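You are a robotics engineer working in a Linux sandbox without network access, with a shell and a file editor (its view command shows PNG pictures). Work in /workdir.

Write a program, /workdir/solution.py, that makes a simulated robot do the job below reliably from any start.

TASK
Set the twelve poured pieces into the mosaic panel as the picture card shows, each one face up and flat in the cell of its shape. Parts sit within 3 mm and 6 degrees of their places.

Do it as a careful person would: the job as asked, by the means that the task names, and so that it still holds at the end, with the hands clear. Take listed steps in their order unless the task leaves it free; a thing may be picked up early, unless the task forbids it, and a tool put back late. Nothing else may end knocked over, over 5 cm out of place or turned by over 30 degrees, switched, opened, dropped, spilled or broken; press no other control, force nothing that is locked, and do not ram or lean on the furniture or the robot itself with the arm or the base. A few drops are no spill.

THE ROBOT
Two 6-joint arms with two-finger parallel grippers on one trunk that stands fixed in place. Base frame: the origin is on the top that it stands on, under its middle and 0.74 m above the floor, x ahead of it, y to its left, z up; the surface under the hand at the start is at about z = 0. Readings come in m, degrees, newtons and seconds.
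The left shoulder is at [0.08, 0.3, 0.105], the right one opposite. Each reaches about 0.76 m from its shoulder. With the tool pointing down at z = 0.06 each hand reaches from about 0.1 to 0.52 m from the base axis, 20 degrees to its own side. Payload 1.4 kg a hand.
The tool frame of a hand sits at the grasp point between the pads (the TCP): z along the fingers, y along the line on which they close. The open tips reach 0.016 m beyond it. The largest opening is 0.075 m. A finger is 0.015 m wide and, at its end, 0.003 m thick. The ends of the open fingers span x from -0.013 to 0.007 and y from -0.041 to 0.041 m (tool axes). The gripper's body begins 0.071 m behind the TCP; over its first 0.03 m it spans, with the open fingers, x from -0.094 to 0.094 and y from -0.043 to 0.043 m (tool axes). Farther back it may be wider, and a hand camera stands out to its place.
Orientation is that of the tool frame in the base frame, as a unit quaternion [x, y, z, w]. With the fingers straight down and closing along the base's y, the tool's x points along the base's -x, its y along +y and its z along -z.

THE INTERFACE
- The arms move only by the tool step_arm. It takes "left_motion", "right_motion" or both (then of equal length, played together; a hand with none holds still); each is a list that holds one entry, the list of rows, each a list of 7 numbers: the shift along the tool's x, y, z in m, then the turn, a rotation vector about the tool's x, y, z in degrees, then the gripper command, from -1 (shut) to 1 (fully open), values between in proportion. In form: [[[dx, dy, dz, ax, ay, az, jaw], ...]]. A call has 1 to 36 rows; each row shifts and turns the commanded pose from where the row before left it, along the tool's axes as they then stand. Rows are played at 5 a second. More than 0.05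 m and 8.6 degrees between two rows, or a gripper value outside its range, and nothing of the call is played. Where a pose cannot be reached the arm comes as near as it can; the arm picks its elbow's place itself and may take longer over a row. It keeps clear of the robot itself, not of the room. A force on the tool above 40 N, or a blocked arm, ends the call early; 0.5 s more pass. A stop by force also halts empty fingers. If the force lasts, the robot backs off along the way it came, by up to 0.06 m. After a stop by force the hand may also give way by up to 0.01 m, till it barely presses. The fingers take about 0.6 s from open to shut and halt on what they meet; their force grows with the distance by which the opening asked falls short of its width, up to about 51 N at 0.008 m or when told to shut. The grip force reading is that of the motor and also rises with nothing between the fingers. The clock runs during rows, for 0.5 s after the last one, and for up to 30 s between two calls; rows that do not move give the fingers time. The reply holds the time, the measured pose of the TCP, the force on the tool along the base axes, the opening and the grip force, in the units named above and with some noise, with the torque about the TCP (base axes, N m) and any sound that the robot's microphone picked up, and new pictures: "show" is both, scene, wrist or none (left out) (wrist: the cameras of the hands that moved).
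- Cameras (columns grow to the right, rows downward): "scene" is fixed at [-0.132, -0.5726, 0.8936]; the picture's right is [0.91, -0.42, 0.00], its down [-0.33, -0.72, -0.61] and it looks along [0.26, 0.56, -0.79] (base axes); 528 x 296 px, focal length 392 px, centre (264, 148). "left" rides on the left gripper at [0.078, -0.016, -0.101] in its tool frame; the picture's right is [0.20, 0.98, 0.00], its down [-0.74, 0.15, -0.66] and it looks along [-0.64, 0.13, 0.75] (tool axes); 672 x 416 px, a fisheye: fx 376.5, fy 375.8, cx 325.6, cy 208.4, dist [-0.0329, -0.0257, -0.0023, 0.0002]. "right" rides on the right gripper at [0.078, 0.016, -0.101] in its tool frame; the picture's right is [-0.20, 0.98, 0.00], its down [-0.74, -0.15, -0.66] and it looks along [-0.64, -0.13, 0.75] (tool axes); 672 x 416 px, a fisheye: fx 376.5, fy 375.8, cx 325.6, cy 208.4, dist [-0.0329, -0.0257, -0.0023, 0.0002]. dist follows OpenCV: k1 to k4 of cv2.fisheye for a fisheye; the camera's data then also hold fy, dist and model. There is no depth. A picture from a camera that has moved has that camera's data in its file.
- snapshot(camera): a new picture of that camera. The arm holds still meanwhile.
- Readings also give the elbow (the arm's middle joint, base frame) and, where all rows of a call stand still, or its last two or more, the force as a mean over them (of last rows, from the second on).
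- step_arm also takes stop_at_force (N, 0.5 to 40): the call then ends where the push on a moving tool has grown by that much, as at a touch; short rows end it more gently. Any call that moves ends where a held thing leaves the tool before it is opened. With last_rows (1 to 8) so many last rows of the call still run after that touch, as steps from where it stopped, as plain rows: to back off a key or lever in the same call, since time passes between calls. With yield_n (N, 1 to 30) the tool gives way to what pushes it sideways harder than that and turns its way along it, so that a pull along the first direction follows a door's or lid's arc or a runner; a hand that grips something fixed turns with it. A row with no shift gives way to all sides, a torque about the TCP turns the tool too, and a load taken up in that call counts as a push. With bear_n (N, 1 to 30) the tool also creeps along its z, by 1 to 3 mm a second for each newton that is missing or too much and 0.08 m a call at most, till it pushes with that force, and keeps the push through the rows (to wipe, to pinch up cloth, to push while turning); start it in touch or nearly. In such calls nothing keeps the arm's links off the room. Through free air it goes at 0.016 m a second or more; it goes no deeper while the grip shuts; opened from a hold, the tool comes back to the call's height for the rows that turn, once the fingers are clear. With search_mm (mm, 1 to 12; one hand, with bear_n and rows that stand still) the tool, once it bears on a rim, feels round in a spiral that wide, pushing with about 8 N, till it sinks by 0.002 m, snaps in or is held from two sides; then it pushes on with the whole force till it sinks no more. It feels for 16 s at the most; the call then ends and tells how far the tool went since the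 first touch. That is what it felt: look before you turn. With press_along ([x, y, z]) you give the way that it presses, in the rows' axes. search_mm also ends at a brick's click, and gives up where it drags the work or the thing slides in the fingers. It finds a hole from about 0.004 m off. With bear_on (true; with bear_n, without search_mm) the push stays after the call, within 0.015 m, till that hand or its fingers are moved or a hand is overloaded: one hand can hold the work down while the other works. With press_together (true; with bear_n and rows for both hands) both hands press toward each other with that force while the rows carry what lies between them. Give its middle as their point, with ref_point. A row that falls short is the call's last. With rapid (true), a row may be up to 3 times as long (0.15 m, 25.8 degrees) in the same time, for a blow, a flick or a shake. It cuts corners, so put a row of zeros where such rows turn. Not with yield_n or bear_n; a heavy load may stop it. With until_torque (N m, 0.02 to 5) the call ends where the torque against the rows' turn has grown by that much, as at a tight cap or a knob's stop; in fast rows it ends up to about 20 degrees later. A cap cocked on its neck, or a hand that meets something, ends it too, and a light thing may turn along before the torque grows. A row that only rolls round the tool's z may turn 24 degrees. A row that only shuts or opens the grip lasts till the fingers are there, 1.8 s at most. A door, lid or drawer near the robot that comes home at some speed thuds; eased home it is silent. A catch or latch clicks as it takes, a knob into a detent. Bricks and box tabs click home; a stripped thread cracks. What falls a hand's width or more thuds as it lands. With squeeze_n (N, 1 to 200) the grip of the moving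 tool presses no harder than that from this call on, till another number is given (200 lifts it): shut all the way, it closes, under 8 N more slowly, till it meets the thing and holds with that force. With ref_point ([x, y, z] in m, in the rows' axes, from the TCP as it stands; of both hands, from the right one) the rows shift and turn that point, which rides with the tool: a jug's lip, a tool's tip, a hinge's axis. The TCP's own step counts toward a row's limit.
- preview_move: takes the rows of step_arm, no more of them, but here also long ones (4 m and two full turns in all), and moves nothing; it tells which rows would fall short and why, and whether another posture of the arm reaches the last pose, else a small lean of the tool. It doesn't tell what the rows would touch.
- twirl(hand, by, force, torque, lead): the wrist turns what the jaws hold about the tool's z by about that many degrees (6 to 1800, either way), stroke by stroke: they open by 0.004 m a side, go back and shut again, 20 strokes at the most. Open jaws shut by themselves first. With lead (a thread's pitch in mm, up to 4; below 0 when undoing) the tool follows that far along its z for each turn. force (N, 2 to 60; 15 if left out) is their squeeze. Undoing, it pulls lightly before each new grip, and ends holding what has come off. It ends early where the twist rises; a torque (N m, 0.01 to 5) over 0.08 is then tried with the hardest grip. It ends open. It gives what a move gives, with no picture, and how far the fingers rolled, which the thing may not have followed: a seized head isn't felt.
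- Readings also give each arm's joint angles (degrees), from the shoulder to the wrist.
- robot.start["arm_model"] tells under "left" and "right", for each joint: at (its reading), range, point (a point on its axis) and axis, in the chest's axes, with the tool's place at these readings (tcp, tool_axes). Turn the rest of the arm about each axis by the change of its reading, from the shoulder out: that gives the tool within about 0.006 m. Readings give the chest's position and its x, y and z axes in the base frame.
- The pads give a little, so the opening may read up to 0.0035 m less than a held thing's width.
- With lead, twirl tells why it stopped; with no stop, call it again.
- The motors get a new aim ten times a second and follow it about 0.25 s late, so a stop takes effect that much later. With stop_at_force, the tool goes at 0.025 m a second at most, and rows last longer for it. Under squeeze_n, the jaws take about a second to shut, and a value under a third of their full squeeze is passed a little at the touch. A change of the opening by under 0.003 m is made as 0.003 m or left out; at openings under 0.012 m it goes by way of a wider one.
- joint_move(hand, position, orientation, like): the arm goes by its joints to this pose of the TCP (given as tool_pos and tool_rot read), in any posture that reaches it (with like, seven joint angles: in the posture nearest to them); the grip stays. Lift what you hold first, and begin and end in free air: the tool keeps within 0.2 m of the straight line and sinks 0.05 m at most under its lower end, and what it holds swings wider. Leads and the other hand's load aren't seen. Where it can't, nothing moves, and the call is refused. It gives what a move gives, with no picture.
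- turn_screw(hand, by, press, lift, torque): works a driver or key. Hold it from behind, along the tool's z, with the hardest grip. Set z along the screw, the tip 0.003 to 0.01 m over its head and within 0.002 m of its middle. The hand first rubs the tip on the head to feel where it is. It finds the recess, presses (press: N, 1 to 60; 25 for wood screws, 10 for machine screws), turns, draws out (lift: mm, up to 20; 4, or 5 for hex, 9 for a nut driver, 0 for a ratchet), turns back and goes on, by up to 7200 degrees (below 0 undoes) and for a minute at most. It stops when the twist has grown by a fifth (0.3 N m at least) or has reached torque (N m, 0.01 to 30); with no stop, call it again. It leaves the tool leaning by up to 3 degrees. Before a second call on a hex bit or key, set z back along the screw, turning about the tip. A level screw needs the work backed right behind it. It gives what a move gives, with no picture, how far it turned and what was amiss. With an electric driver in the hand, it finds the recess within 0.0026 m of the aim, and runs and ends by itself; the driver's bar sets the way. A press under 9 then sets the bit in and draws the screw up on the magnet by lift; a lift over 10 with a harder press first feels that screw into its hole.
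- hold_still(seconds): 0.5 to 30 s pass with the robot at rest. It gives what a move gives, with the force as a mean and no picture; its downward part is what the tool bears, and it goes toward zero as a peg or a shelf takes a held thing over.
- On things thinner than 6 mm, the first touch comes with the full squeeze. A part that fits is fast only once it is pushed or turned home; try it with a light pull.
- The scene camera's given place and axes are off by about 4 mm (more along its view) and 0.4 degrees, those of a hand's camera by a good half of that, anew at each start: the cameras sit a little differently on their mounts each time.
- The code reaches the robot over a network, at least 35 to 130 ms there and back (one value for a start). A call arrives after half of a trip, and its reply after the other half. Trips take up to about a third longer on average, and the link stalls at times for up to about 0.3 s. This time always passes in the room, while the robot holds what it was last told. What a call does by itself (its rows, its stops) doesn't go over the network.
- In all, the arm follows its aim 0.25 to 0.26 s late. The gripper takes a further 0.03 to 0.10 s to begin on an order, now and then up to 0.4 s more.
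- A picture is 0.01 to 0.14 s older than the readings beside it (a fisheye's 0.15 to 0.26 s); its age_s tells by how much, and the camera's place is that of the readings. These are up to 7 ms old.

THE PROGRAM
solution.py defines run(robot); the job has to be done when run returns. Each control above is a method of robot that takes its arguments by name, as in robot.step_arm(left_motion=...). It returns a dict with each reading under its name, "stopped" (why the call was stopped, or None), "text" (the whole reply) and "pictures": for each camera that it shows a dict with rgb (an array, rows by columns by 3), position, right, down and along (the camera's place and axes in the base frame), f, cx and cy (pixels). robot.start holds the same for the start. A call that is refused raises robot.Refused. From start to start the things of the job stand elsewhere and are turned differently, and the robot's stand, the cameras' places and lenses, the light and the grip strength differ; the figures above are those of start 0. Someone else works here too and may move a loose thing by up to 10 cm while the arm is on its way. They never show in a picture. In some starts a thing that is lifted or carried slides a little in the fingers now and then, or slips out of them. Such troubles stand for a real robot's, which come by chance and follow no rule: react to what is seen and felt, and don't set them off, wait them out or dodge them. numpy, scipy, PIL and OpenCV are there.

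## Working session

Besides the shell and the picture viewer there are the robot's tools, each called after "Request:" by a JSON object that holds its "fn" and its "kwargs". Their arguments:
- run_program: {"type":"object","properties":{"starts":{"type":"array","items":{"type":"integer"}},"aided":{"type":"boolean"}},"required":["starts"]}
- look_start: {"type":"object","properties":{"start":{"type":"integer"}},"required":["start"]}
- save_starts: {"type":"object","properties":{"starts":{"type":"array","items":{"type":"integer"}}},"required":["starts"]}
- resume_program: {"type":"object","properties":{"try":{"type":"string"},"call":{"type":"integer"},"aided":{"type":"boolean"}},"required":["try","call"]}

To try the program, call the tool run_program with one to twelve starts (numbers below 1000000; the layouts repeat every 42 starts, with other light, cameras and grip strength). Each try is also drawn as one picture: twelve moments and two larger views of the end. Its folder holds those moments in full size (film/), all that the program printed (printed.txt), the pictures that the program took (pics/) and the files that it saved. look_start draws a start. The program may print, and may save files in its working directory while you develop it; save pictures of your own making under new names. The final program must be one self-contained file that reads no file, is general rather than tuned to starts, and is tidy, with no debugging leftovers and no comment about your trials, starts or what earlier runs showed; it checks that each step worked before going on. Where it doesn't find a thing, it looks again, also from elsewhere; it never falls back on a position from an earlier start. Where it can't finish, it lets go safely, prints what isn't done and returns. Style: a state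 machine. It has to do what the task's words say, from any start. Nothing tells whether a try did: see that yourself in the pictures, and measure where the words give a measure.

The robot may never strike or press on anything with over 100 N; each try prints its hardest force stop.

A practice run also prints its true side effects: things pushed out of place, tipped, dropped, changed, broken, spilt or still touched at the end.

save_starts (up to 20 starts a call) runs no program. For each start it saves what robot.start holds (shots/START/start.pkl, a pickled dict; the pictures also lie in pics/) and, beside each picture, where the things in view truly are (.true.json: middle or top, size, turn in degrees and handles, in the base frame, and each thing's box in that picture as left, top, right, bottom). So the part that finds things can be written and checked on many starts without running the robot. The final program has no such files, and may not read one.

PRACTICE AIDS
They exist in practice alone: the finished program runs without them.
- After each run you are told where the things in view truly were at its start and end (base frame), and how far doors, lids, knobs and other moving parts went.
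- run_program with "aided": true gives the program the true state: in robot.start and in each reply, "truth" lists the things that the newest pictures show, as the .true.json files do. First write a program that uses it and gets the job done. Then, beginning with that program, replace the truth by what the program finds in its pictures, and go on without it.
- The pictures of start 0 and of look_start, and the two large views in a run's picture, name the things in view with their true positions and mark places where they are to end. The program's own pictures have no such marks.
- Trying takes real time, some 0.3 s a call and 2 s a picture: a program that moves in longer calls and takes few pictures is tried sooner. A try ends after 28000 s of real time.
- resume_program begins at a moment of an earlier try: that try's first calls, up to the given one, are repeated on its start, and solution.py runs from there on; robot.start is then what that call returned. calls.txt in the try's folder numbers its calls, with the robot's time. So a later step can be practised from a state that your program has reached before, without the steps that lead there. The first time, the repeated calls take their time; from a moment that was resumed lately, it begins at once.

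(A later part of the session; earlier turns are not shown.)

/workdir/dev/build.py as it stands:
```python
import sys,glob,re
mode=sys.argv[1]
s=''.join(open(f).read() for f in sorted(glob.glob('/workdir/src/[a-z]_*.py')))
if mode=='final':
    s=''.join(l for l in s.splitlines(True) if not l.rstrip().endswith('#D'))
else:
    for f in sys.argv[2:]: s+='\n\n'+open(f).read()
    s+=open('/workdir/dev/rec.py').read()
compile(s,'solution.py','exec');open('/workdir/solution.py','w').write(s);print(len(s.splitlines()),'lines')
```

```bash
cd /workdir; cat src/h_job.py
```

```text
# ---------------------------------------------------------------- the job

HOME = np.array([0, -5, 100, 85, 90, 0]) * DEG
PARKED = np.array([-35, -5, 100, 85, 90, 0]) * DEG
# Postures in which the camera looks straight down from high up, past either side of the hand.
OUTLOOKS = np.array([(bearing, -5, 100, 85, 130, -90) for bearing in (-30, 10, 40)]
                    + [(bearing, -5, 100, 85, 50, 90) for bearing in (35, -5, -45)]) * DEG
TRIES, RUBS, SEARCHES, CHECKS, CHOICES, MISHAPS = 12, 2, 5, 4, 160, 40


class Job:
    """The state machine: each state does one step, checks it and returns the next state."""

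    def __init__(self, robot):
        self.robot = robot
        self.arms = {side: Arm(robot, hand) for hand, side in SIDES.items()}
        self.arm = self.arms[1]
        self.world = World()
        self.belief = self.world.belief
        self.planner = Planner(self.world)
        self.newest_views = {side: View(arm) for side, arm in self.arms.items()}
        self.uncalibrated = dict(self.newest_views)
        self.round_trip = [(side, joints) for side in (-1, 1) for joints in OUTLOOKS]
        self.survey_views = []
        self.plan = self.piece = self.origin = None
        self.counts, self.tries, self.rubs, self.searches = (collections.Counter() for _ in range(4))

    def run(self):
        state = self.begin
        while state:
            say(state.__name__, self.piece)  #D
            self.counts[state] += 1
            try:
                state = state()
            except (Interrupted, self.robot.Refused) as reason:
                say("  interrupted:", reason)  #D
                state = self.after_mishap(state)
        undone = sorted(PIECES - self.world.confirmed)
        print(f"Not done: pieces {undone} are not seen flat in their cells." if undone else "All twelve pieces are set.")

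    def after_mishap(self, state):
        if self.counts[self.recover] < MISHAPS:
            return self.recover
        return None if state == self.give_up else self.give_up

    # ------------------------------------------------------------ moves

    def steer(self, tool, **pace):
        self.arm.head_for(self.belief.joints(self.arm.side, tool), **pace)

    def aimed_tool(self):
        return self.belief.tool(self.arm.side, self.arm.goal)

    def height(self, tool):
        """How high the lowest point of the fingers and their load is at a pose of the tool."""
        load = self.world.load
        points = moved(load.in_hand, SHAPES[load.piece].solid.corners) if load else FINGER_FACE
        return moved(tool, points)[:, 2].min()

    def above(self, tool, height=None):
        """A pose raised to a height, or else so that it passes over all pieces."""
        return raised(tool, (self.world.ceiling() + 20 * MM if height is None else height) - self.height(tool))

    def rise(self):
        if self.above(self.aimed_tool())[2, 3] > self.aimed_tool()[2, 3] + 8 * MM:
            self.steer(self.above(self.aimed_tool()), stride=0.015)

    def travel(self, joints):
        self.rise()
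        gap = self.arm.opening if self.world.load else self.arm.gap
        for posture in self.planner.route(self.arm.side, self.arm.goal, joints, gap):
            roomy = self.planner.clearance(self.arm.side, posture, gap) > 0.03
            self.arm.head_for(posture, stride=0.045 if roomy else 0.015)

    def travel_above(self, tool):
        self.travel(self.belief.joints(self.arm.side, self.above(tool)))

    def look(self):
        self.arm.play()
        self.belief.arm_at(self.arm.side, self.arm.joints)
        view = self.newest_views[self.arm.side] = View(self.arm)
        return view

    def park(self):
        if np.abs(self.arm.joints - PARKED).max() > 3 * DEG:
            self.travel(PARKED)
            self.arm.play(look=False)

    def use(self, side):
        if side != self.arm.side:
            self.park()
            self.arm = self.arms[side]

    def look_from(self, side, joints, gap=0):
        self.use(side)
        self.rise()
        self.arm.gap = gap
        self.travel(joints)
        return self.look()

    def outlooks(self, places):
        """(side, posture) pairs for looking about, first those that show most round some places."""
        points = np.concatenate([moved(levelled(place), at_height(PATCH[::4, ::4].reshape(-1, 2) * 2, 0)) for place in places])
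        aside = (self.counts[self.search] + self.counts[self.check]) % 3 * 13 * DEG
        postures = [(side, joints - np.eye(6)[0] * np.sign(joints[0]) * aside) for side in self.arms for joints in OUTLOOKS]

        def worth(outlook):
            side, joints = outlook
            shown = self.newest_views[side].shows(moved(inverse(tool_at(side, joints)), points))
            return shown.mean() + 0.1 * (side == self.arm.side)
        return sorted(postures, key=worth, reverse=True)

    def close_looks(self, place):
        """(side, posture, gap) for looking at a place from close by, from up to three directions."""
        options, chosen = [], []
        for side, yaw, lean in itertools.product(self.arms, YAWS[::2], np.array([0, 15, 30, 40]) * DEG):
            tool = lying(*place[:2, 3], yaw) @ pose(DOWN @ about_y(-lean)) @ shift(x=0.01, z=-0.095 / np.cos(lean))
            options.append((self.planner.rate(side, tool, OPEN) + (side != self.arm.side) + 4 * lean, side, yaw, tool))
        for cost, side, yaw, tool in sorted(options, key=lambda option: option[0]):
            if cost < np.inf and all(np.cos(yaw - other) < 0.7 for other, _ in chosen):
                chosen.append((yaw, (side, self.belief.joints(side, tool), OPEN)))
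        return [stance for _, stance in chosen[:3]]

    def is_holding(self):
        return self.arm.opening > 0.02

    def let_go(self, gap):
        self.arm.gap = gap
        self.arm.wait(4)
        self.world.load = None

    def feasible(self, plan):
        """Asks the robot whether it would follow a plan, with some play round both ends."""
        self.use(plan.side)
        self.rise()
        goal = self.world.place(PANEL) @ SHAPES[plan.piece].seat if plan.spot is None else plan.spot
        postures = [self.arm.goal]
        for tool in (self.world.place(plan.piece) @ plan.grasp.tool, goal @ plan.grasp.tool):
            hover = self.belief.joints(plan.side, self.above(tool))
            way = self.planner.route(plan.side, postures[-1], hover, plan.grasp.gap)
            postures += way[::-1][::len(way) // 11 + 1][::-1]
            out = at_height(unit(tool[:2, 3] - arm_base(plan.side)[:2]), 0) * 7 * MM
            plays = (shift(*-out) @ self.above(tool), shift(*-out) @ tool, shift(*out / 2) @ raised(tool, -3 * MM))
            postures += [self.belief.joints(plan.side, play) for play in plays] + [hover]
        self.arm.gap = plan.grasp.gap
        return self.arm.can_follow(postures[1:])

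    def best_plan(self):
        """Pieces that lie askew or stand come first; slower ways are weighed only where the quick ones are poor."""
        world, planner = self.world, self.planner
        for group in (world.askew | {piece for piece in world.loose() if world.rest(piece) > FACE_DOWN}, world.loose()):
            pieces = [piece for piece in sorted(group) if self.tries[piece] < TRIES]
            plans = cheapest(plan for piece in pieces if world.near_seat(piece) and self.rubs[piece] < RUBS * (1 + self.tries[piece] // 3)
                             for plan in planner.rubs(piece))
            plans = plans or cheapest(plan._replace(cost=plan.cost + 2 * (plan.side != self.arm.side))
                                      for piece in pieces for plan in planner.transfers(piece))
            for ways, poor in ((planner.relocations, 7), (planner.drags, 17)):
                for piece in pieces if not plans or plans[0].cost > poor else []:
                    plans = cheapest(plans + ways(piece))
                    if plans and plans[0].cost < poor + 7:
                        break
            if plans:
                return plans[0]
        return None

    # ------------------------------------------------------------ states

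    def begin(self):
        for arm in self.arms.values():
            arm.jump(HOME)
        return self.survey

    def survey(self):
        """Calibrates both cameras and maps the table."""
        while self.round_trip:
            side, joints = self.round_trip.pop(0)
            if side in self.uncalibrated and calibrate([self.uncalibrated[side], self.look_from(side, joints, OPEN)]):
                del self.uncalibrated[side]
            self.survey_views.append(self.look_from(side, joints))
        views, self.survey_views = self.survey_views, None
        self.world.take_in(views)
        self.world.find_obstacles(views)
        say("  missing", self.world.missing(), "bottles", len(self.world.bottles))  #D
        return self.choose

    def search(self):
        """Looks for what is missing: closely where a piece went astray or, later, round there; then from above."""
        world = self.world
        for piece in sorted(world.fallen):
            turn_no = self.searches[piece]
            place = levelled(world.place(piece)) @ lying(0, 0, turn_no * 90 * DEG) @ shift(x=0.09 * (turn_no > 0))
            views = []
            for stance in self.close_looks(place):
                if piece in world.fallen:
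                    views.append(self.look_from(*stance))
                    world.take_in(views[-1:])
            if piece in world.fallen and views and PANEL not in world.missing():
                world.find_fallen(views, piece, place[:2, 3])
        if any(self.searches[thing] % 2 == 0 for thing in world.missing()):
            for stance in self.outlooks([world.place(thing) for thing in world.missing()]):
                if world.missing():
                    world.take_in([self.look_from(*stance)])
        self.searches.update(world.missing())
        return self.choose

    def choose(self):
        """Picks the next piece and the way to move it."""
        world = self.world
        if self.counts[self.choose] > CHOICES:
            return self.finish
        self.searches = collections.Counter({thing: self.searches[thing] for thing in world.missing()})
        least_sought = min(self.searches.values(), default=SEARCHES)
        if least_sought == 0:
            return self.search
        self.plan = None if PANEL in world.missing() else self.best_plan()
        if self.plan is None:
            return self.search if least_sought < SEARCHES else self.finish if PANEL in world.missing() else self.check
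        self.piece = self.plan.piece
        note("world", self.world)  #D
        say("  plan", self.piece, self.plan.side, type(self.plan.grasp).__name__, "cost %.1f" % self.plan.cost, None if self.plan.spot is None else self.plan.spot[:2, 3])  #D
        if self.feasible(self.plan):
            return self.reach
        self.planner.bar(self.plan)
        return self.choose

    def reach(self):
        """Hovers over the piece and makes sure of its place."""
        self.tries[self.piece] += 1
        expected = self.world.place(self.piece)
        self.travel_above(expected @ self.plan.grasp.tool)
        view = self.look()
        self.belief.loosen(self.piece, 2 * MM)
        if self.piece not in self.world.take_in([view]):
            return self.miss_piece()
        change = step_between(expected, self.world.place(self.piece))
        if self.piece in self.world.seated or length(change[:3]) > 0.018 or length(change[3:]) > 10 * DEG:
            return self.choose
        return self.slide if isinstance(self.plan.grasp, Touch) else self.grip

    def miss_piece(self):
        self.world.lose(self.piece, self.world.place(self.piece))
        return self.choose

    def sight_piece(self):
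        self.belief.loosen(self.piece, 0.5 * MM)
        return self.world.track(self.look(), self.piece)

    def grip(self):
        """Lowers the fingers round the piece, shuts them and lifts it."""
        world, grasp = self.world, self.plan.grasp
        self.steer(raised(world.place(self.piece) @ grasp.tool, 8 * MM), stride=0.02)
        for _ in range(5):
            self.steer(world.place(self.piece) @ grasp.tool, rows=2)
            if not self.sight_piece():
                self.planner.bar(self.plan)
                return self.choose
            error = step_between(world.place(self.piece) @ grasp.tool, world.tool(self.arm))
            sunk = self.height(world.place(self.piece) @ grasp.tool) - self.height(world.tool(self.arm))
            say("  error", error / UNITS, "sunk %.1f" % (sunk / MM))  #D
            if abs(error[0]) < 1.8 * MM and abs(error[1]) < 4 * MM and -0.8 * MM < sunk < 1.2 * MM:
                break
            if sunk < -3 * MM:
                self.steer(raised(world.place(self.piece) @ grasp.tool, 8 * MM), rows=2)
        self.origin = world.place(self.piece) if self.piece in world.loose() else None
        seen = inverse(world.tool(self.arm)) @ world.place(self.piece)
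        world.forget(self.piece)
        world.load = Load(self.piece, shift(y=inverse(grasp.tool)[1, 3] - seen[1, 3]) @ seen)
        self.arm.gap = 0
        self.arm.wait(3)
        self.rise()
        view = self.look()
        if not self.is_holding():
            return self.recover
        if not world.load.measure(view) and self.plan.spot is None:
            return self.put_back
        say("  held", step_between(inverse(grasp.tool), world.load.in_hand) / UNITS)  #D
        return self.carry if self.plan.spot is None else self.lay_down

    def over_cell(self, height):
        """The tool's pose that holds the piece level over its cell, its underside at a height."""
        return raised(self.world.place(PANEL) @ SHAPES[self.piece].seat, height - FLOOR) @ inverse(self.world.load.in_hand)

    def sight_cell(self):
        """Looks at the held piece and the panel; gives the state to go to if something is amiss."""
        world = self.world
        view = self.look()
        if not self.is_holding():
            return self.recover
        if not world.load.follow(view):
            return self.put_back
        self.belief.loosen(PANEL, 0.3 * MM)
        if not world.track(view, PANEL) and not (world.find_panel([view]) and world.track(view, PANEL)):
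            world.forget(PANEL)
            return self.put_back
        slid = step_between(inverse(self.plan.grasp.tool), world.load.in_hand)
        if length(slid[3:5]) > 12 * DEG or slid[2] > 5 * MM or slack(self.belief.joints(self.arm.side, self.over_cell(FLOOR))) < 0:
            return self.put_back
        return None

    def held_place(self):
        return inverse(self.world.place(PANEL)) @ self.world.tool(self.arm) @ self.world.load.in_hand

    def carry(self):
        """Brings the piece over its cell."""
        for _ in range(3):
            self.travel_above(self.over_cell(FLOOR))
            amiss = self.sight_cell()
            if amiss or SHAPES[self.piece].misfit(self.held_place())[0] < 0.015:
                return amiss or self.insert
        return self.put_back

    def insert(self):
        """Lines the piece up just over the ribs, and lets it in once it is seen to clear them."""
        shape = SHAPES[self.piece]
        for attempt in range(16):
            tips = moved(self.over_cell(0), FINGER_FACE)[:, 2].min()
            low = max(RIB_TOP + 1.5 * MM, FLOOR + THICKNESS + 1.5 * MM - tips)
            off = shape.misfit(self.held_place())[0] > 3.5 * MM or attempt == 0
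            self.steer(self.over_cell(FLOOR + THICKNESS + 5 * MM if off else low), rows=2, stride=6 * MM)
            amiss = self.sight_cell()
            if amiss:
                return amiss
            sideways, height = shape.misfit(self.held_place())
            say("  near", step_between(shape.seat, self.held_place()) / UNITS, "%.1f %.1f" % (sideways / MM, height / MM))  #D
            if sideways < (0.6 + 0.05 * attempt) * MM and height < low - FLOOR + 3 * MM:
                place = raised(self.held_place(), -4 * MM)
                self.let_go(self.arm.opening + 6.5 * MM)
                self.rise()
                self.world.put(self.piece, self.world.place(PANEL) @ place)
                return self.inspect
        return self.put_back

    def slide(self):
        """Presses the shut fingertips on the piece and slides it to its spot, circling if that is its cell."""
        world, touch = self.world, self.plan.grasp
        self.steer(raised(world.place(self.piece) @ touch.tool, 8 * MM), stride=0.02)
        if not self.sight_piece():
            self.planner.bar(self.plan)
            return self.choose
        place = world.place(self.piece)
        way = shift(*(self.plan.spot - place)[:2, 3])
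        self.steer(raised(place @ touch.tool, -PRESS), rows=4)
        self.steer(raised(way @ place @ touch.tool, -PRESS), stride=6 * MM, rows=4)
        if world.near_seat(self.piece):
            self.rubs[self.piece] += 1
            for k in range(14):
                circling = shift(*about_z(k * np.pi / 3)[:2, 0] * 3 * MM * (k < 13))
                self.steer(raised(circling @ way @ place @ touch.tool, -PRESS - k * 0.25 * MM))
            self.belief.loosen(PANEL, 2 * MM)
        world.put(self.piece, way @ place, 0.008)
        self.arm.play(look=False, free=False)
        self.planner.barred.pop(self.piece, None)
        self.rise()
        return self.inspect

    def inspect(self):
        """Sees how the piece lies that was just let go."""
        view = self.look()
        self.belief.loosen(PANEL, 0.5 * MM)
        seen = self.world.take_in([view])
        self.world.confirmed.clear()
        if self.piece in self.world.askew: say("  askew", step_between(SHAPES[self.piece].seat, self.world.offsets[self.piece]) / UNITS, self.piece in seen)  #D
        return self.choose if self.piece in seen else self.miss_piece()

    def put_back(self):
        """Gives up the way that was planned for the held piece, and finds it a place on the table."""
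        spot = self.origin
        if spot is None or self.planner.table_room(spot[None, :3, 3]).min() < 0.015:
            here = self.world.tool(self.arm)
            plans = self.planner.lay_downs(self.piece, [self.plan._replace(cost=0)], here)
            if not plans:
                return self.give_up
            spot = plans[0].spot
        self.origin = None
        self.plan = self.plan._replace(spot=spot, cost=np.inf)
        return self.lay_down

    def lay_down(self):
        """Lays the held piece on the table."""
        world, tool = self.world, self.plan.spot @ self.plan.grasp.tool
        self.travel_above(tool)
        view = self.look()
        if not self.is_holding():
            return self.recover
        world.load.follow(view)
        world.take_in([view])
        if self.plan.cost < np.inf and self.planner.table_room(self.plan.spot[None, :3, 3]).min() < 0.033:
            return self.put_back
        self.steer(self.above(tool, 6 * MM), stride=0.015)
        self.arm.play(look=False)
        self.steer(self.above(tool, -1 * MM), rows=3)
        world.put(self.piece, tool @ world.load.in_hand, 0.004)
        self.let_go(self.plan.grasp.gap)
        self.rise()
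        if self.plan.cost < np.inf:
            self.planner.barred.pop(self.piece, None)
        else:
            self.planner.bar(self.plan)
        return self.inspect

    def recover(self):
        """After a mishap: rises clear, takes stock of what is held, and goes on from there."""
        world, arm = self.world, self.arm
        arm.rows, arm.goal = [], arm.joints
        self.belief.arm_at(arm.side, arm.joints)
        if world.load and not self.is_holding():
            back = (world.tool(self.newest_views[arm.side]) - world.tool(arm))[:2, 3]
            world.lose(self.piece, shift(*unit(back) * min(0.06, length(back))) @ world.tool(arm) @ world.load.in_hand)
            say("  lost", self.piece, world.place(self.piece)[:3, 3])  #D
            world.load = None
        elif self.plan and not world.load:
            self.planner.bar(self.plan)
        with contextlib.suppress(Interrupted):
            self.steer(self.above(self.aimed_tool(), max(self.height(self.aimed_tool()), world.ceiling()) + 20 * MM), stride=0.015)
            arm.play(look=False, free=False)
        with contextlib.suppress(self.robot.Refused):
            arm.jump(arm.joints)
        if self.survey_views is not None:
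            return self.survey
        if world.load:
            return self.put_back
        arm.gap = OPEN if world.fallen else arm.gap
        world.take_in([self.look()])
        return self.choose

    def check(self):
        """Looks at the whole panel once more; a piece that doesn't show seated is sought anew."""
        world = self.world
        for stance in self.outlooks([world.place(PANEL)])[:4]:
            if world.seated <= world.confirmed:
                break
            view = self.look_from(*stance)
            if PANEL in world.take_in([view]):
                for piece in world.seated - world.confirmed:
                    world.confirm(view, piece)
        doubtful = world.located() - world.confirmed
        if not doubtful or self.counts[self.check] >= CHECKS:
            return self.finish
        for piece in doubtful:
            world.lose(piece, world.place(piece))
            self.planner.barred.pop(piece, None)
        return self.choose

    def give_up(self):
        """Lowers what is held onto whatever is under it and lets go."""
        self.arm.rows, self.arm.goal = [], self.arm.joints
        if self.world.load:
            tool = self.aimed_tool()
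            under = self.world.heights(moved(tool @ self.world.load.in_hand, SHAPES[self.piece].solid.corners)).max()
            self.steer(self.above(tool, under), stride=0.01)
            self.let_go(self.plan.grasp.gap)
        self.rise()
        self.arm.play(look=False, free=False)

    def finish(self):
        self.park()


def run(robot):
    Job(robot).run()
```

```bash
cd /workdir; python dev/build.py dev dev/e8.py; cp -r src /tmp/src_017; cat dev/rec.py
```

```text
2268 lines


# ---------------------------------------------------------------- dev harness
import pickle, time, traceback
NOTES = []
REC = []


def note(kind, *a):
    if kind == "fit":
        view, thing, fit = a
        uv = view.pixels(moved(fit.pose, fit.points)).astype(np.float16) if fit.count >= 12 else None
        a = (view.call, view.arm.hand, thing, fit.pose, fit.support, fit.count, uv, fit.agrees if uv is not None else None)
    if kind == "world":
        w = a[0]; a = (w.belief.mean.copy(), w.belief.covariance.astype(np.float32), dict(w.belief.last), set(w.belief.known), set(w.seated), set(w.askew), dict(w.offsets))
    NOTES.append((len(REC[0].log) - 1 if REC else 0, kind, *a))


UNITS = np.array([MM] * 3 + [DEG] * 3)
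plain_view = View.__init__


def view_init(s, arm):
    plain_view(s, arm); s.call = len(REC[0].log) - 1 if REC else 0


View.__init__ = view_init
SAID = []


def say(*a):
    line = '%d ' % (len(REC[0].log) - 1) + ' '.join(str(x) for x in a)
    SAID.append(line)


class Rec:
    def __init__(s, robot):
        s.r = robot; s.start = robot.start; s.Refused = robot.Refused; s.log = [('start', {}, s.slim(robot.start))]; s.last = robot.start

    def slim(s, o):
        o = dict(o); o['pictures'] = {h: {k: v for k, v in p.items() if k != 'rgb'} for h, p in o.get('pictures', {}).items()}
        return o

    def __getattr__(s, name):
        f = getattr(s.r, name)

        def g(**kw):
            if len(s.log) > 480: raise RuntimeError('call cap')
            o = f(**kw); s.log.append((name, kw, s.slim(o))); s.last = o; return o
        return g


SZ = [(46, 48), (56, 56), (60, 40), (53, 56), (51, 58), (52, 55), (59, 52), (49, 56), (38, 45), (54, 48), (57, 55), (57, 41)]


def truth_poses(tr):
    out = {}
    for t in tr:
        if 'piece' in t['name']:
            k = int(np.argmin(np.abs(np.array(SZ) - 1000 * np.array(t['size'][:2])).sum(1))); c = SHAPES[k].outline.corners
            out[k] = lying(*t['centre'][:2], t['yaw'] * DEG, t['foot_top_z'][0]) @ shift(*-(c.min(0) + c.max(0)) / 2)
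        elif 'panel' in t['name']: out[12] = lying(*t['centre'][:2], t['yaw'] * DEG)
        elif 'card' in t['name']: out['card'] = lying(*t['centre'][:2], t['yaw'] * DEG)
    return out


plain_run = run


def run(robot):
    np.set_printoptions(precision=2, suppress=True, linewidth=150)
    r = Rec(robot); REC.append(r)
    try:
        plain_run(r)
    except Exception:
        print(traceback.format_exc()[-900:]); SAID.append(traceback.format_exc())
    finally:
        open('said.txt', 'w').write('\n'.join(SAID) + '\n')
        import collections, resource
        print(dict(collections.Counter(l.split()[1] for l in SAID if l.split(' ')[1].isalpha())), 'cpu %.0f' % time.process_time(), 'MB', resource.getrusage(resource.RUSAGE_SELF).ru_maxrss // 1024)
        print([l[:70] for l in SAID if 'interrupted' in l][:4])
        pickle.dump((r.log, NOTES), open('log.pkl', 'wb'))
```

Request:
{"fn": "run_program", "kwargs": {"starts": [10,11,16,14,19,20], "aided": true}}

```text
start 10: the program ran to its end; ended at 621 s after 213 calls; force stops 0; side effects: none; picture: runs/017_start10/film.png
truly, at the start (base frame, m): mosaic panel middle [0.313, 0.089, 0.011], turned -92.0 degrees; poured mosaic piece middle [0.222, -0.09, 0.008], turned -173.0 degrees; poured mosaic piece middle [0.451, 0.44, 0.008], turned 167.0 degrees; poured mosaic piece middle [0.184, -0.179, 0.008], turned -45.0 degrees; poured mosaic piece middle [0.348, 0.254, 0.008], turned -5.0 degrees; poured mosaic piece middle [0.022, -0.129, 0.008], turned 142.0 degrees; poured mosaic piece middle [0.216, 0.378, 0.008], turned -3.0 degrees; poured mosaic piece middle [0.206, 0.483, 0.008], turned -114.0 degrees; poured mosaic piece middle [0.17, 0.145, 0.008], turned -174.0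 degrees; poured mosaic piece middle [0.398, -0.244, 0.008], turned -133.0 degrees; poured mosaic piece middle [0.418, -0.157, 0.008], turned 130.0 degrees; poured mosaic piece middle [0.362, 0.367, 0.008], turned -8.0 degrees; poured mosaic piece middle [0.311, -0.277, 0.008], turned -178.0 degrees; grooved mold wall middle [0.33, -0.37, 0.02], turned -180.0 degrees; grooved mold wall middle [0.33, -0.445, 0.02], turned -180.0 degrees; paint bottle middle [0.59, 0.46, 0.093], turned -100.0 degrees
truly, at the end (base frame, m): mosaic panel middle [0.313, 0.089, 0.011], turned -92.0 degrees; poured mosaic piece middle [0.267, 0.166, 0.022], turned -92.0 degrees; poured mosaic piece middle [0.27, 0.12, 0.022], turned -93.0 degrees; poured mosaic piece middle [0.26, 0.071, 0.022], turned -93.0 degrees; poured mosaic piece middle [0.266, 0.018, 0.022], turned -92.0 degrees; poured mosaic piece middle [0.318, 0.161, 0.022], turned -92.0 degrees; poured mosaic piece middle [0.32, 0.107, 0.022], turned -92.0 degrees; poured mosaic piece middle [0.302, 0.061, 0.022], turned -92.0 degrees; poured mosaic piece middle [0.321, 0.015, 0.022], turned -92.0 degrees; poured mosaic piece middle [0.366, 0.167, 0.022], turned -92.0 degrees; poured mosaic piece middle [0.363, 0.12, 0.022], turned -92.0 degrees; poured mosaic piece middle [0.358, 0.065, 0.022], turned -92.0 degrees; poured mosaic piece middle [0.363, 0.017, 0.022], turned -92.0 degrees; grooved mold wall middle [0.33, -0.445, 0.02], turned -180.0 degrees; grooved mold wall middle [0.33, -0.37, 0.02], turned -180.0 degrees; round mold core middle [0.42, -0.59, 0.009], turned -90.0 degrees
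All twelve pieces are set.
{'begin': 1, 'survey': 1, 'choose': 27, 'reach': 21, 'grip': 19, 'carry': 16, 'insert': 12, 'inspect': 16, 'search': 5, 'slide': 1, 'check': 1, 'finish': 1} cpu 57 MB 239
[]

start 11: the program ran to its end; ended at 646 s after 240 calls; force stops 0; side effects: none; picture: runs/017_start11/film.png
truly, at the start (base frame, m): mosaic panel middle [0.35, 0.14, 0.011], turned -90.0 degrees; poured mosaic piece middle [0.284, -0.224, 0.008], turned 143.0 degrees; poured mosaic piece middle [0.522, 0.4, 0.008], turned -117.0 degrees; poured mosaic piece middle [0.428, -0.235, 0.008], turned -170.0 degrees; poured mosaic piece middle [0.327, 0.421, 0.008], turned -149.0 degrees; poured mosaic piece middle [0.36, -0.059, 0.008], turned -94.0 degrees; poured mosaic piece middle [0.162, 0.172, 0.008], turned -153.0 degrees; poured mosaic piece middle [0.28, 0.33, 0.008], turned 21.0 degrees; poured mosaic piece middle [0.486, 0.181, 0.008], turned 159.0 degrees; poured mosaic piece middle [0.29, -0.133, 0.008], turned 74.0 degrees; poured mosaic piece middle [0.476, -0.1, 0.008], turned -32.0 degrees; poured mosaic piece middle [0.172, 0.039, 0.008], turned 2.0 degrees; grooved mold wall middle [0.38, -0.32, 0.02], turned -180.0 degrees; grooved mold wall middle [0.38, -0.395, 0.02], turned -180.0 degrees; round mold core middle [0.47, -0.54, 0.009], turned -90.0 degrees; picture card middle [0.639, 0.128, 0.133], turned -89.0 degrees
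truly, at the end (base frame, m): mosaic panel middle [0.35, 0.14, 0.011], turned -90.0 degrees; poured mosaic piece middle [0.301, 0.215, 0.022], turned -91.0 degrees; poured mosaic piece middle [0.305, 0.171, 0.022], turned -90.0 degrees; poured mosaic piece middle [0.297, 0.121, 0.022], turned -90.0 degrees; poured mosaic piece middle [0.305, 0.068, 0.022], turned -90.0 degrees; poured mosaic piece middle [0.353, 0.213, 0.022], turned -91.0 degrees; poured mosaic piece middle [0.356, 0.159, 0.022], turned -90.0 degrees; poured mosaic piece middle [0.341, 0.113, 0.022], turned -90.0 degrees; poured mosaic piece middle [0.36, 0.066, 0.022], turned -89.0 degrees; poured mosaic piece middle [0.401, 0.22, 0.022], turned -90.0 degrees; poured mosaic piece middle [0.399, 0.172, 0.022], turned -90.0 degrees; poured mosaic piece middle [0.396, 0.118, 0.022], turned -89.0 degrees; poured mosaic piece middle [0.402, 0.071, 0.022], turned -90.0 degrees; grooved mold wall middle [0.38, -0.395, 0.02], turned -180.0 degrees; grooved mold wall middle [0.38, -0.32, 0.02], turned -180.0 degrees; mold base plate middle [0.34, -0.62, 0.038], turned -90.0 degrees
All twelve pieces are set.
{'begin': 1, 'survey': 1, 'choose': 30, 'reach': 24, 'grip': 20, 'carry': 16, 'insert': 12, 'inspect': 15, 'search': 5, 'recover': 1, 'check': 1, 'finish': 1} cpu 73 MB 239
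['44   interrupted: stopped in row 9 (left hand): the held thing left th']

start 16: the program ran to its end; ended at 755 s after 284 calls; force stops 0; side effects: none; picture: runs/017_start16/film.png
truly, at the start (base frame, m): mosaic panel middle [0.331, 0.207, 0.011], turned -87.0 degrees; poured mosaic piece middle [0.232, 0.427, 0.008], turned 125.0 degrees; poured mosaic piece middle [0.5, 0.499, 0.008], turned -12.0 degrees; poured mosaic piece middle [0.337, -0.002, 0.008], turned -89.0 degrees; poured mosaic piece middle [0.23, 0.52, 0.008], turned 178.0 degrees; poured mosaic piece middle [0.101, 0.084, 0.008], turned 141.0 degrees; poured mosaic piece middle [0.181, 0.168, 0.008], turned 99.0 degrees; poured mosaic piece middle [0.389, 0.379, 0.008], turned -76.0 degrees; poured mosaic piece middle [0.147, 0.433, 0.008], turned -84.0 degrees; poured mosaic piece middle [0.446, -0.084, 0.008], turned -45.0 degrees; poured mosaic piece middle [0.127, -0.004, 0.008], turned -26.0 degrees; poured mosaic piece middle [0.374, 0.529, 0.008], turned -113.0 degrees; poured mosaic piece middle [0.469, 0.117, 0.008], turned -94.0 degrees; grooved mold wall middle [0.38, -0.295, 0.02], turned -180.0 degrees; grooved mold wall middle [0.38, -0.22, 0.02], turned -180.0 degrees; round mold core middle [0.47, -0.44, 0.009], turned -90.0 degrees
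truly, at the end (base frame, m): mosaic panel middle [0.331, 0.207, 0.011], turned -87.0 degrees; poured mosaic piece middle [0.278, 0.28, 0.022], turned -88.0 degrees; poured mosaic piece middle [0.285, 0.236, 0.022], turned -88.0 degrees; poured mosaic piece middle [0.279, 0.185, 0.022], turned -87.0 degrees; poured mosaic piece middle [0.29, 0.134, 0.022], turned -86.0 degrees; poured mosaic piece middle [0.33, 0.279, 0.022], turned -88.0 degrees; poured mosaic piece middle [0.335, 0.225, 0.022], turned -87.0 degrees; poured mosaic piece middle [0.323, 0.178, 0.022], turned -87.0 degrees; poured mosaic piece middle [0.345, 0.134, 0.022], turned -86.0 degrees; poured mosaic piece middle [0.378, 0.289, 0.022], turned -87.0 degrees; poured mosaic piece middle [0.378, 0.242, 0.022], turned -86.0 degrees; poured mosaic piece middle [0.377, 0.187, 0.022], turned -87.0 degrees; poured mosaic piece middle [0.387, 0.141, 0.022], turned -88.0 degrees; mold base plate middle [0.34, -0.52, 0.038], turned -90.0 degrees; grooved mold wall middle [0.38, -0.295, 0.02], turned -180.0 degrees; round mold core middle [0.47, -0.44, 0.009], turned -90.0 degrees
All twelve pieces are set.
{'begin': 1, 'survey': 1, 'choose': 41, 'search': 8, 'reach': 32, 'grip': 23, 'carry': 17, 'insert': 13, 'inspect': 16, 'slide': 2, 'recover': 3, 'check': 1, 'finish': 1} cpu 86 MB 239
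['81   interrupted: stopped in row 6 (left hand): the held thing left th', '159   interrupted: stopped in row 9 (left hand): the held thing left t', '167   interrupted: stopped in row 9 (left hand): the held thing left t']

start 14: the program ran to its end; ended at 950 s after 338 calls; force stops 0; side effects: none; picture: runs/017_start14/film.png
truly, at the start (base frame, m): mosaic panel middle [0.391, 0.198, 0.011], turned -172.0 degrees; poured mosaic piece middle [0.355, 0.001, 0.008], turned -115.0 degrees; poured mosaic piece middle [0.463, 0.442, 0.008], turned -99.0 degrees; poured mosaic piece middle [0.244, -0.191, 0.008], turned -110.0 degrees; poured mosaic piece middle [0.608, 0.417, 0.008], turned 87.0 degrees; poured mosaic piece middle [0.477, -0.07, 0.008], turned -96.0 degrees; poured mosaic piece middle [0.266, 0.387, 0.008], turned 92.0 degrees; poured mosaic piece middle [0.161, 0.24, 0.008], turned 95.0 degrees; poured mosaic piece middle [0.355, 0.384, 0.008], turned 1.0 degrees; poured mosaic piece middle [0.344, -0.123, 0.008], turned -176.0 degrees; poured mosaic piece middle [0.205, 0.07, 0.008], turned -18.0 degrees; poured mosaic piece middle [0.377, 0.538, 0.008], turned 96.0 degrees; poured mosaic piece middle [0.439, 0.036, 0.008], turned -57.0 degrees; grooved mold wall middle [0.38, -0.32, 0.02], turned -180.0 degrees; grooved mold wall middle [0.38, -0.395, 0.02], turned -180.0 degrees; round mold core middle [0.47, -0.54, 0.009], turned -90.0 degrees
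truly, at the end (base frame, m): mosaic panel middle [0.391, 0.198, 0.011], turned -172.0 degrees; poured mosaic piece middle [0.458, 0.255, 0.022], turned -172.0 degrees; poured mosaic piece middle [0.415, 0.246, 0.022], turned -172.0 degrees; poured mosaic piece middle [0.363, 0.247, 0.022], turned -173.0 degrees; poured mosaic piece middle [0.462, 0.205, 0.022], turned -173.0 degrees; poured mosaic piece middle [0.409, 0.195, 0.022], turned -172.0 degrees; poured mosaic piece middle [0.362, 0.203, 0.022], turned -172.0 degrees; poured mosaic piece middle [0.304, 0.338, 0.008], turned 31.0 degrees; poured mosaic piece middle [0.376, -0.116, 0.008], turned -158.0 degrees; poured mosaic piece middle [0.429, 0.154, 0.022], turned -173.0 degrees; poured mosaic piece middle [0.356, -0.301, 0.026], turned -146.0 degrees; poured mosaic piece middle [0.329, 0.137, 0.022], turned -173.0 degrees; grooved mold wall middle [0.38, -0.395, 0.02], turned -180.0 degrees; grooved mold wall middle [0.38, -0.329, 0.02], turned -176.0 degrees; mold base plate middle [0.34, -0.62, 0.038], turned -90.0 degrees; round mold core middle [0.47, -0.54, 0.009], turned -90.0 degrees
Not done: pieces [0, 1, 2, 3, 4, 5, 6, 7, 8, 9, 10, 11] are not seen flat in their cells.
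{'begin': 1, 'survey': 1, 'choose': 45, 'search': 16, 'reach': 29, 'grip': 17, 'carry': 12, 'insert': 8, 'inspect': 22, 'recover': 40, 'slide': 11} cpu 158 MB 239
['68   interrupted: stopped in row 31 (left hand): the held thing left t', '290   interrupted: stopped in row 10 (right hand): the held thing left', "299   interrupted: the goal is beyond the joints' range", "300   interrupted: the goal is beyond the joints' range"]

start 19: the program ran to its end; ended at 594 s after 217 calls; force stops 0; side effects: none; picture: runs/017_start19/film.png
truly, at the start (base frame, m): mosaic panel middle [0.337, -0.065, 0.011], turned -89.0 degrees; poured mosaic piece middle [0.162, -0.183, 0.008], turned 11.0 degrees; poured mosaic piece middle [0.369, 0.204, 0.008], turned -68.0 degrees; poured mosaic piece middle [0.628, -0.365, 0.008], turned 152.0 degrees; poured mosaic piece middle [0.14, 0.143, 0.008], turned 137.0 degrees; poured mosaic piece middle [0.299, -0.233, 0.008], turned -84.0 degrees; poured mosaic piece middle [0.37, 0.111, 0.008], turned -122.0 degrees; poured mosaic piece middle [0.395, 0.364, 0.008], turned -14.0 degrees; poured mosaic piece middle [0.243, 0.229, 0.008], turned -16.0 degrees; poured mosaic piece middle [0.382, -0.306, 0.008], turned 178.0 degrees; poured mosaic piece middle [0.151, -0.02, 0.008], turned -146.0 degrees; poured mosaic piece middle [0.472, -0.106, 0.008], turned 86.0 degrees; poured mosaic piece middle [0.458, -0.262, 0.008], turned 99.0 degrees; grooved mold wall middle [0.38, -0.52, 0.02], turned -180.0 degrees; paint bottle middle [0.64, 0.31, 0.093], turned -100.0 degrees; paint bottle middle [0.67, 0.39, 0.093], turned -80.0 degrees
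truly, at the end (base frame, m): mosaic panel middle [0.337, -0.065, 0.011], turned -89.0 degrees; poured mosaic piece middle [0.287, 0.009, 0.022], turned -89.0 degrees; poured mosaic piece middle [0.292, -0.035, 0.022], turned -89.0 degrees; poured mosaic piece middle [0.284, -0.085, 0.022], turned -89.0 degrees; poured mosaic piece middle [0.294, -0.138, 0.022], turned -89.0 degrees; poured mosaic piece middle [0.338, 0.007, 0.022], turned -89.0 degrees; poured mosaic piece middle [0.343, -0.047, 0.022], turned -89.0 degrees; poured mosaic piece middle [0.329, -0.093, 0.022], turned -89.0 degrees; poured mosaic piece middle [0.35, -0.139, 0.022], turned -89.0 degrees; poured mosaic piece middle [0.386, 0.015, 0.022], turned -89.0 degrees; poured mosaic piece middle [0.385, -0.03, 0.022], turned -89.0 degrees; poured mosaic piece middle [0.383, -0.086, 0.022], turned -89.0 degrees; poured mosaic piece middle [0.391, -0.132, 0.022], turned -89.0 degrees; grooved mold wall middle [0.38, -0.52, 0.02], turned -180.0 degrees; grooved mold wall middle [0.38, -0.595, 0.02], turned -180.0 degrees; round mold core middle [0.47, -0.74, 0.009], turned -90.0 degrees
All twelve pieces are set.
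{'begin': 1, 'survey': 1, 'choose': 23, 'reach': 20, 'grip': 19, 'carry': 17, 'insert': 13, 'inspect': 16, 'search': 2, 'slide': 1, 'check': 1, 'finish': 1} cpu 57 MB 239
[]

start 20: the program ran to its end; ended at 673 s after 251 calls; force stops 0; side effects: none; picture: runs/017_start20/film.png
truly, at the start (base frame, m): mosaic panel middle [0.365, 0.071, 0.011], turned 87.0 degrees; poured mosaic piece middle [0.182, 0.094, 0.008], turned -84.0 degrees; poured mosaic piece middle [0.483, 0.5, 0.008], turned -120.0 degrees; poured mosaic piece middle [0.415, -0.1, 0.008], turned 155.0 degrees; poured mosaic piece middle [0.313, 0.274, 0.008], turned -17.0 degrees; poured mosaic piece middle [0.596, -0.123, 0.008], turned -115.0 degrees; poured mosaic piece middle [0.445, 0.273, 0.008], turned -101.0 degrees; poured mosaic piece middle [0.247, 0.428, 0.008], turned 157.0 degrees; poured mosaic piece middle [0.189, 0.272, 0.008], turned -71.0 degrees; poured mosaic piece middle [0.3, -0.107, 0.008], turned -32.0 degrees; poured mosaic piece middle [0.193, -0.18, 0.008], turned -44.0 degrees; poured mosaic piece middle [0.413, 0.378, 0.008], turned 161.0 degrees; poured mosaic piece middle [0.461, -0.246, 0.008], turned -153.0 degrees; grooved mold wall middle [0.38, -0.32, 0.02], turned -180.0 degrees; grooved mold wall middle [0.38, -0.395, 0.02], turned -180.0 degrees; picture card middle [0.613, 0.176, 0.133], turned -91.0 degrees
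truly, at the end (base frame, m): mosaic panel middle [0.365, 0.071, 0.011], turned 87.0 degrees; poured mosaic piece middle [0.409, -0.007, 0.022], turned 86.0 degrees; poured mosaic piece middle [0.407, 0.039, 0.022], turned 87.0 degrees; poured mosaic piece middle [0.419, 0.089, 0.022], turned 87.0 degrees; poured mosaic piece middle [0.414, 0.14, 0.022], turned 87.0 degrees; poured mosaic piece middle [0.358, -0.001, 0.022], turned 87.0 degrees; poured mosaic piece middle [0.358, 0.054, 0.022], turned 87.0 degrees; poured mosaic piece middle [0.375, 0.098, 0.022], turned 86.0 degrees; poured mosaic piece middle [0.358, 0.145, 0.022], turned 86.0 degrees; poured mosaic piece middle [0.31, -0.006, 0.022], turned 87.0 degrees; poured mosaic piece middle [0.314, 0.042, 0.022], turned 88.0 degrees; poured mosaic piece middle [0.32, 0.096, 0.022], turned 87.0 degrees; poured mosaic piece middle [0.317, 0.144, 0.022], turned 87.0 degrees; grooved mold wall middle [0.38, -0.395, 0.02], turned -180.0 degrees; grooved mold wall middle [0.38, -0.323, 0.02], turned -178.0 degrees; mold base plate middle [0.34, -0.62, 0.038], turned -90.0 degrees
All twelve pieces are set.
{'begin': 1, 'survey': 1, 'choose': 29, 'reach': 24, 'grip': 23, 'carry': 16, 'insert': 12, 'inspect': 18, 'search': 4, 'recover': 3, 'slide': 1, 'check': 1, 'finish': 1} cpu 62 MB 239
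['182   interrupted: something is in the way', '189   interrupted: something is in the way', '200   interrupted: something is in the way']
```

```bash
cd /workdir; python dev/brief.py 017_start14 | grep -v "None.*: reach grip carry insert inspect$" | cut -c1-260 | head -150
```

```text
 begin survey missing search@18
  PANEL [0.391, 0.198, 0.011] -172.0
37 9 1 Grasp 0.8 None [T@37 205 70 8 y-18 t0]: reach grip carry THROW1 search@45 g(1.00 r0 474,212,23 [0.88, 0.87, 1.0]) g(0.38 r5 479,208,38 [0.26, 0.31, 0.6]) g(0.28 r0 472,216,31 [0.25, 0.43, 0.62])
63 10 1 Grasp 1.1 None [T@63 377 538 8 y96 t0]: reach grip carry !68( the held thing left the tool;) recover lost(10 [ 0.3 -0.21 0. ]) search@71 g(0.67 r2 362,-297,25 [1.0, 0.95, 1.0]) g(0.34 r2 364,-294,29 [0.5, 0.95, 0.82]) g(0.32 r6 360,-299,27 [0.4, 0.31, 
75 10 -1 Touch 0.0 [ 0.39 -0.35] [T@75 347 -281 27 y-155 t90]: reach slide inspect search@81 g(0.64 r2 364,-319,22 [0.99, 0.95, 0.99]) g(0.53 r2 364,-320,22 [0.99, 0.91, 0.99]) g(0.49 r2 365,-318,18 [0.99, 0.82, 0.75])
84 10 -1 Touch 1.2 [ 0.37 -0.38] [T@84 356 -301 26 y-146 t58]: reach slide inspect askew([ 88.98 519.86 8.05 54.12 -26.26 39.03] False) search@89 g(0.27 r2 369,-323,24 [1.0, 1.0, 0.64]) g(0.26 r2 367,-314,21 [0.99, 0.98, 0.79]) g(0.15 r6 359,-320,24 [0.53, 0.5
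92 10 -1 Touch 1.2 [ 0.37 -0.38] [T@92 356 -301 26 y-146 t58]: reach slide inspect askew([ 87.64 519.06 8.24 54.05 -26.39 38.77] False) search@97 g(0.29 r2 366,-320,23 [1.0, 0.76, 1.0]) g(0.21 r0 365,-313,16 [1.0, 0.77, 0.65]) g(0.15 r6 361,-317,22 [0.42, 0.69
100 10 -1 Touch 1.4 [ 0.37 -0.38] [T@100 356 -301 26 y-146 t58]: reach slide inspect askew([ 87.05 519.32 8.48 54.27 -26.25 39.02] False) search@105 g(0.29 r2 370,-321,23 [0.98, 0.0, 0.98]) g(0.29 r2 368,-314,20 [0.99, 0.75, 0.97]) g(0.24 r2 365,-318,22 [0.99,
108 10 -1 Touch 1.4 [ 0.37 -0.38] [T@108 356 -301 26 y-146 t58]: reach slide inspect askew([ 86.56 519.28 8.38 53.95 -26.16 39.08] False) search@113 g(0.36 r2 366,-317,21 [0.99, 0.74, 0.98]) g(0.25 r2 370,-314,21 [0.98, 0.69, 0.56]) g(0.15 r6 359,-318,23 [0.4,
116 10 -1 Touch 1.5 [ 0.37 -0.38] [T@116 356 -301 26 y-146 t58]: reach slide inspect askew([ 86.06 519.44 8.22 54.16 -26.14 38.95] False) search@121 g(0.34 r2 367,-318,21 [0.99, 0.76, 0.97]) g(0.28 r2 366,-312,19 [0.99, 0.76, 0.97]) g(0.19 r2 364,-318,23 [0.99
124 10 -1 Touch 0.2 [ 0.37 -0.38] [T@124 356 -301 26 y-146 t58]: reach slide inspect askew([ 84.43 517.13 8.14 53.89 -25.9 39.29] False) search@129 g(0.34 r2 369,-319,22 [0.99, 0.79, 0.98]) g(0.32 r2 365,-313,20 [0.99, 0.78, 0.98]) g(0.28 r6 366,-314,21 [0.82,
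132 10 -1 Touch 0.2 [ 0.37 -0.38] [T@132 356 -301 26 y-146 t58]: reach slide inspect askew([ 83.65 517.45 8.44 53.85 -25.85 39.31] False) search@137 g(0.37 r2 366,-318,22 [1.0, 0.76, 0.98]) g(0.23 r0 367,-313,17 [1.0, 0.73, 0.99]) g(0.20 r2 370,-315,22 [0.6, 0
140 10 -1 Touch 0.2 [ 0.37 -0.38] [T@140 356 -301 26 y-146 t58]: reach slide inspect askew([ 84.47 517.21 8.11 53.72 -25.73 39.46] False) search@145 g(0.36 r2 368,-318,22 [0.99, 0.78, 0.97]) g(0.33 r2 367,-315,20 [0.99, 0.78, 0.97]) g(0.16 r6 360,-332,25 [0.32
148 10 -1 Touch 0.2 [ 0.37 -0.38] [T@148 356 -301 26 y-146 t58]: reach slide inspect askew([ 83.37 517.43 8.43 53.84 -25.9 39.31] False) search@153 g(0.39 r2 368,-318,22 [0.99, 0.79, 0.97]) g(0.25 r2 366,-312,19 [0.99, 0.78, 0.67]) g(0.24 r2 369,-314,21 [0.62,
156 10 -1 Touch 0.2 [ 0.37 -0.38] [T@156 356 -301 26 y-146 t58]: reach slide inspect askew([ 83.41 517.21 8.01 53.65 -26.29 39.25] False) search@161 g(0.40 r2 369,-317,21 [0.99, 0.78, 0.98]) g(0.30 r2 366,-316,21 [0.99, 0.79, 0.98]) g(0.28 r2 366,-313,20 [0.99
164 7 1 Grasp 3.2 None [T@164 355 384 8 y1 t0]: reach grip carry THROW3 search@172 g(0.37 r1 324,341,17 [0.95, 0.96, 0.97])
175 0 1 Grasp 1.6 None [T@175 355 1 8 y-115 t0]: reach grip carry THROW0
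195 0 1 Grasp 3.8 None [T@195 256 -122 8 y81 t0]: reach grip carry slid insert inspect
217 2 -1 Grasp 3.7 [ 0.28 -0.02] [T@217 245 -192 8 y-111 t0]: reach grip lay_down inspect
238 3 1 Grasp 10.8 [0.42 0.36] [T@238 608 417 8 y87 t0]: reach search@241 g(1.18 r0 669,430,5 [0.73]) g(0.59 r5 658,429,27 [0.19]) g(0.56 r4 655,422,26 [0.45])
242 4 -1 Grasp 4.5 [ 0.28 -0.02] [T@242 477 -70 8 y-96 t0]: reach grip lay_down inspect
262 6 1 Grasp 4.1 [0.2 0.14] [T@262 161 240 8 y95 t0]: reach grip lay_down inspect
281 8 -1 Grasp 4.4 [ 0.24 -0.02] [T@281 344 -123 8 y-176 t0]: reach grip !290( the held thing left the tool;) recover lost(8 [ 0.36 -0.13 0. ])
293 8 1 Grasp 7.8 None [T@293 339 -126 8 y-163 t0]: reach grip !299(the goal is beyond the joints' range) recover put_back lay_down !300(the goal is beyond the joints' range) recover put_back lay_down !301(the goal is beyond the joints' range) recover put_back
```

```bash
cd /workdir; python dev/brief.py 017_start20 150 230 | cut -c1-260 | head -80
```

```text
 carry insert inspect
  PANEL [0.365, 0.071, 0.011] 87.0
158 4 -1 Grasp 8.1 [ 0.4 -0.14] [T@158 596 -123 8 y-115 t0]: reach grip lay_down inspect
167 4 -1 Grasp 0.9 None [T@167 391 -146 8 y-121 t0]: reach grip carry insert inspect
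177 5 -1 Grasp 11.1 [ 0.31 -0.21] [T@177 301 -274 8 y-110 t180]: reach grip !182(something is in the way) recover
185 11 -1 Grasp 9.3 None [T@185 461 -246 8 y-153 t0]: reach grip !189(something is in the way) recover
192 5 -1 Grasp 11.7 [ 0.31 -0.21] [T@192 301 -274 8 y-110 t180]: reach grip lay_down !200(something is in the way) recover put_back lay_down inspect
206 5 -1 Grasp 11.9 [ 0.31 -0.21] [T@206 302 -273 8 y-109 t180]: reach grip lay_down inspect
214 5 -1 Touch 0.0 [ 0.27 -0.18] [T@214 314 -223 24 y51 t90]: reach slide inspect search@219
220 5 -1 Grasp 1.3 None [T@220 297 -209 8 y64 t0]: reach grip carry insert
```

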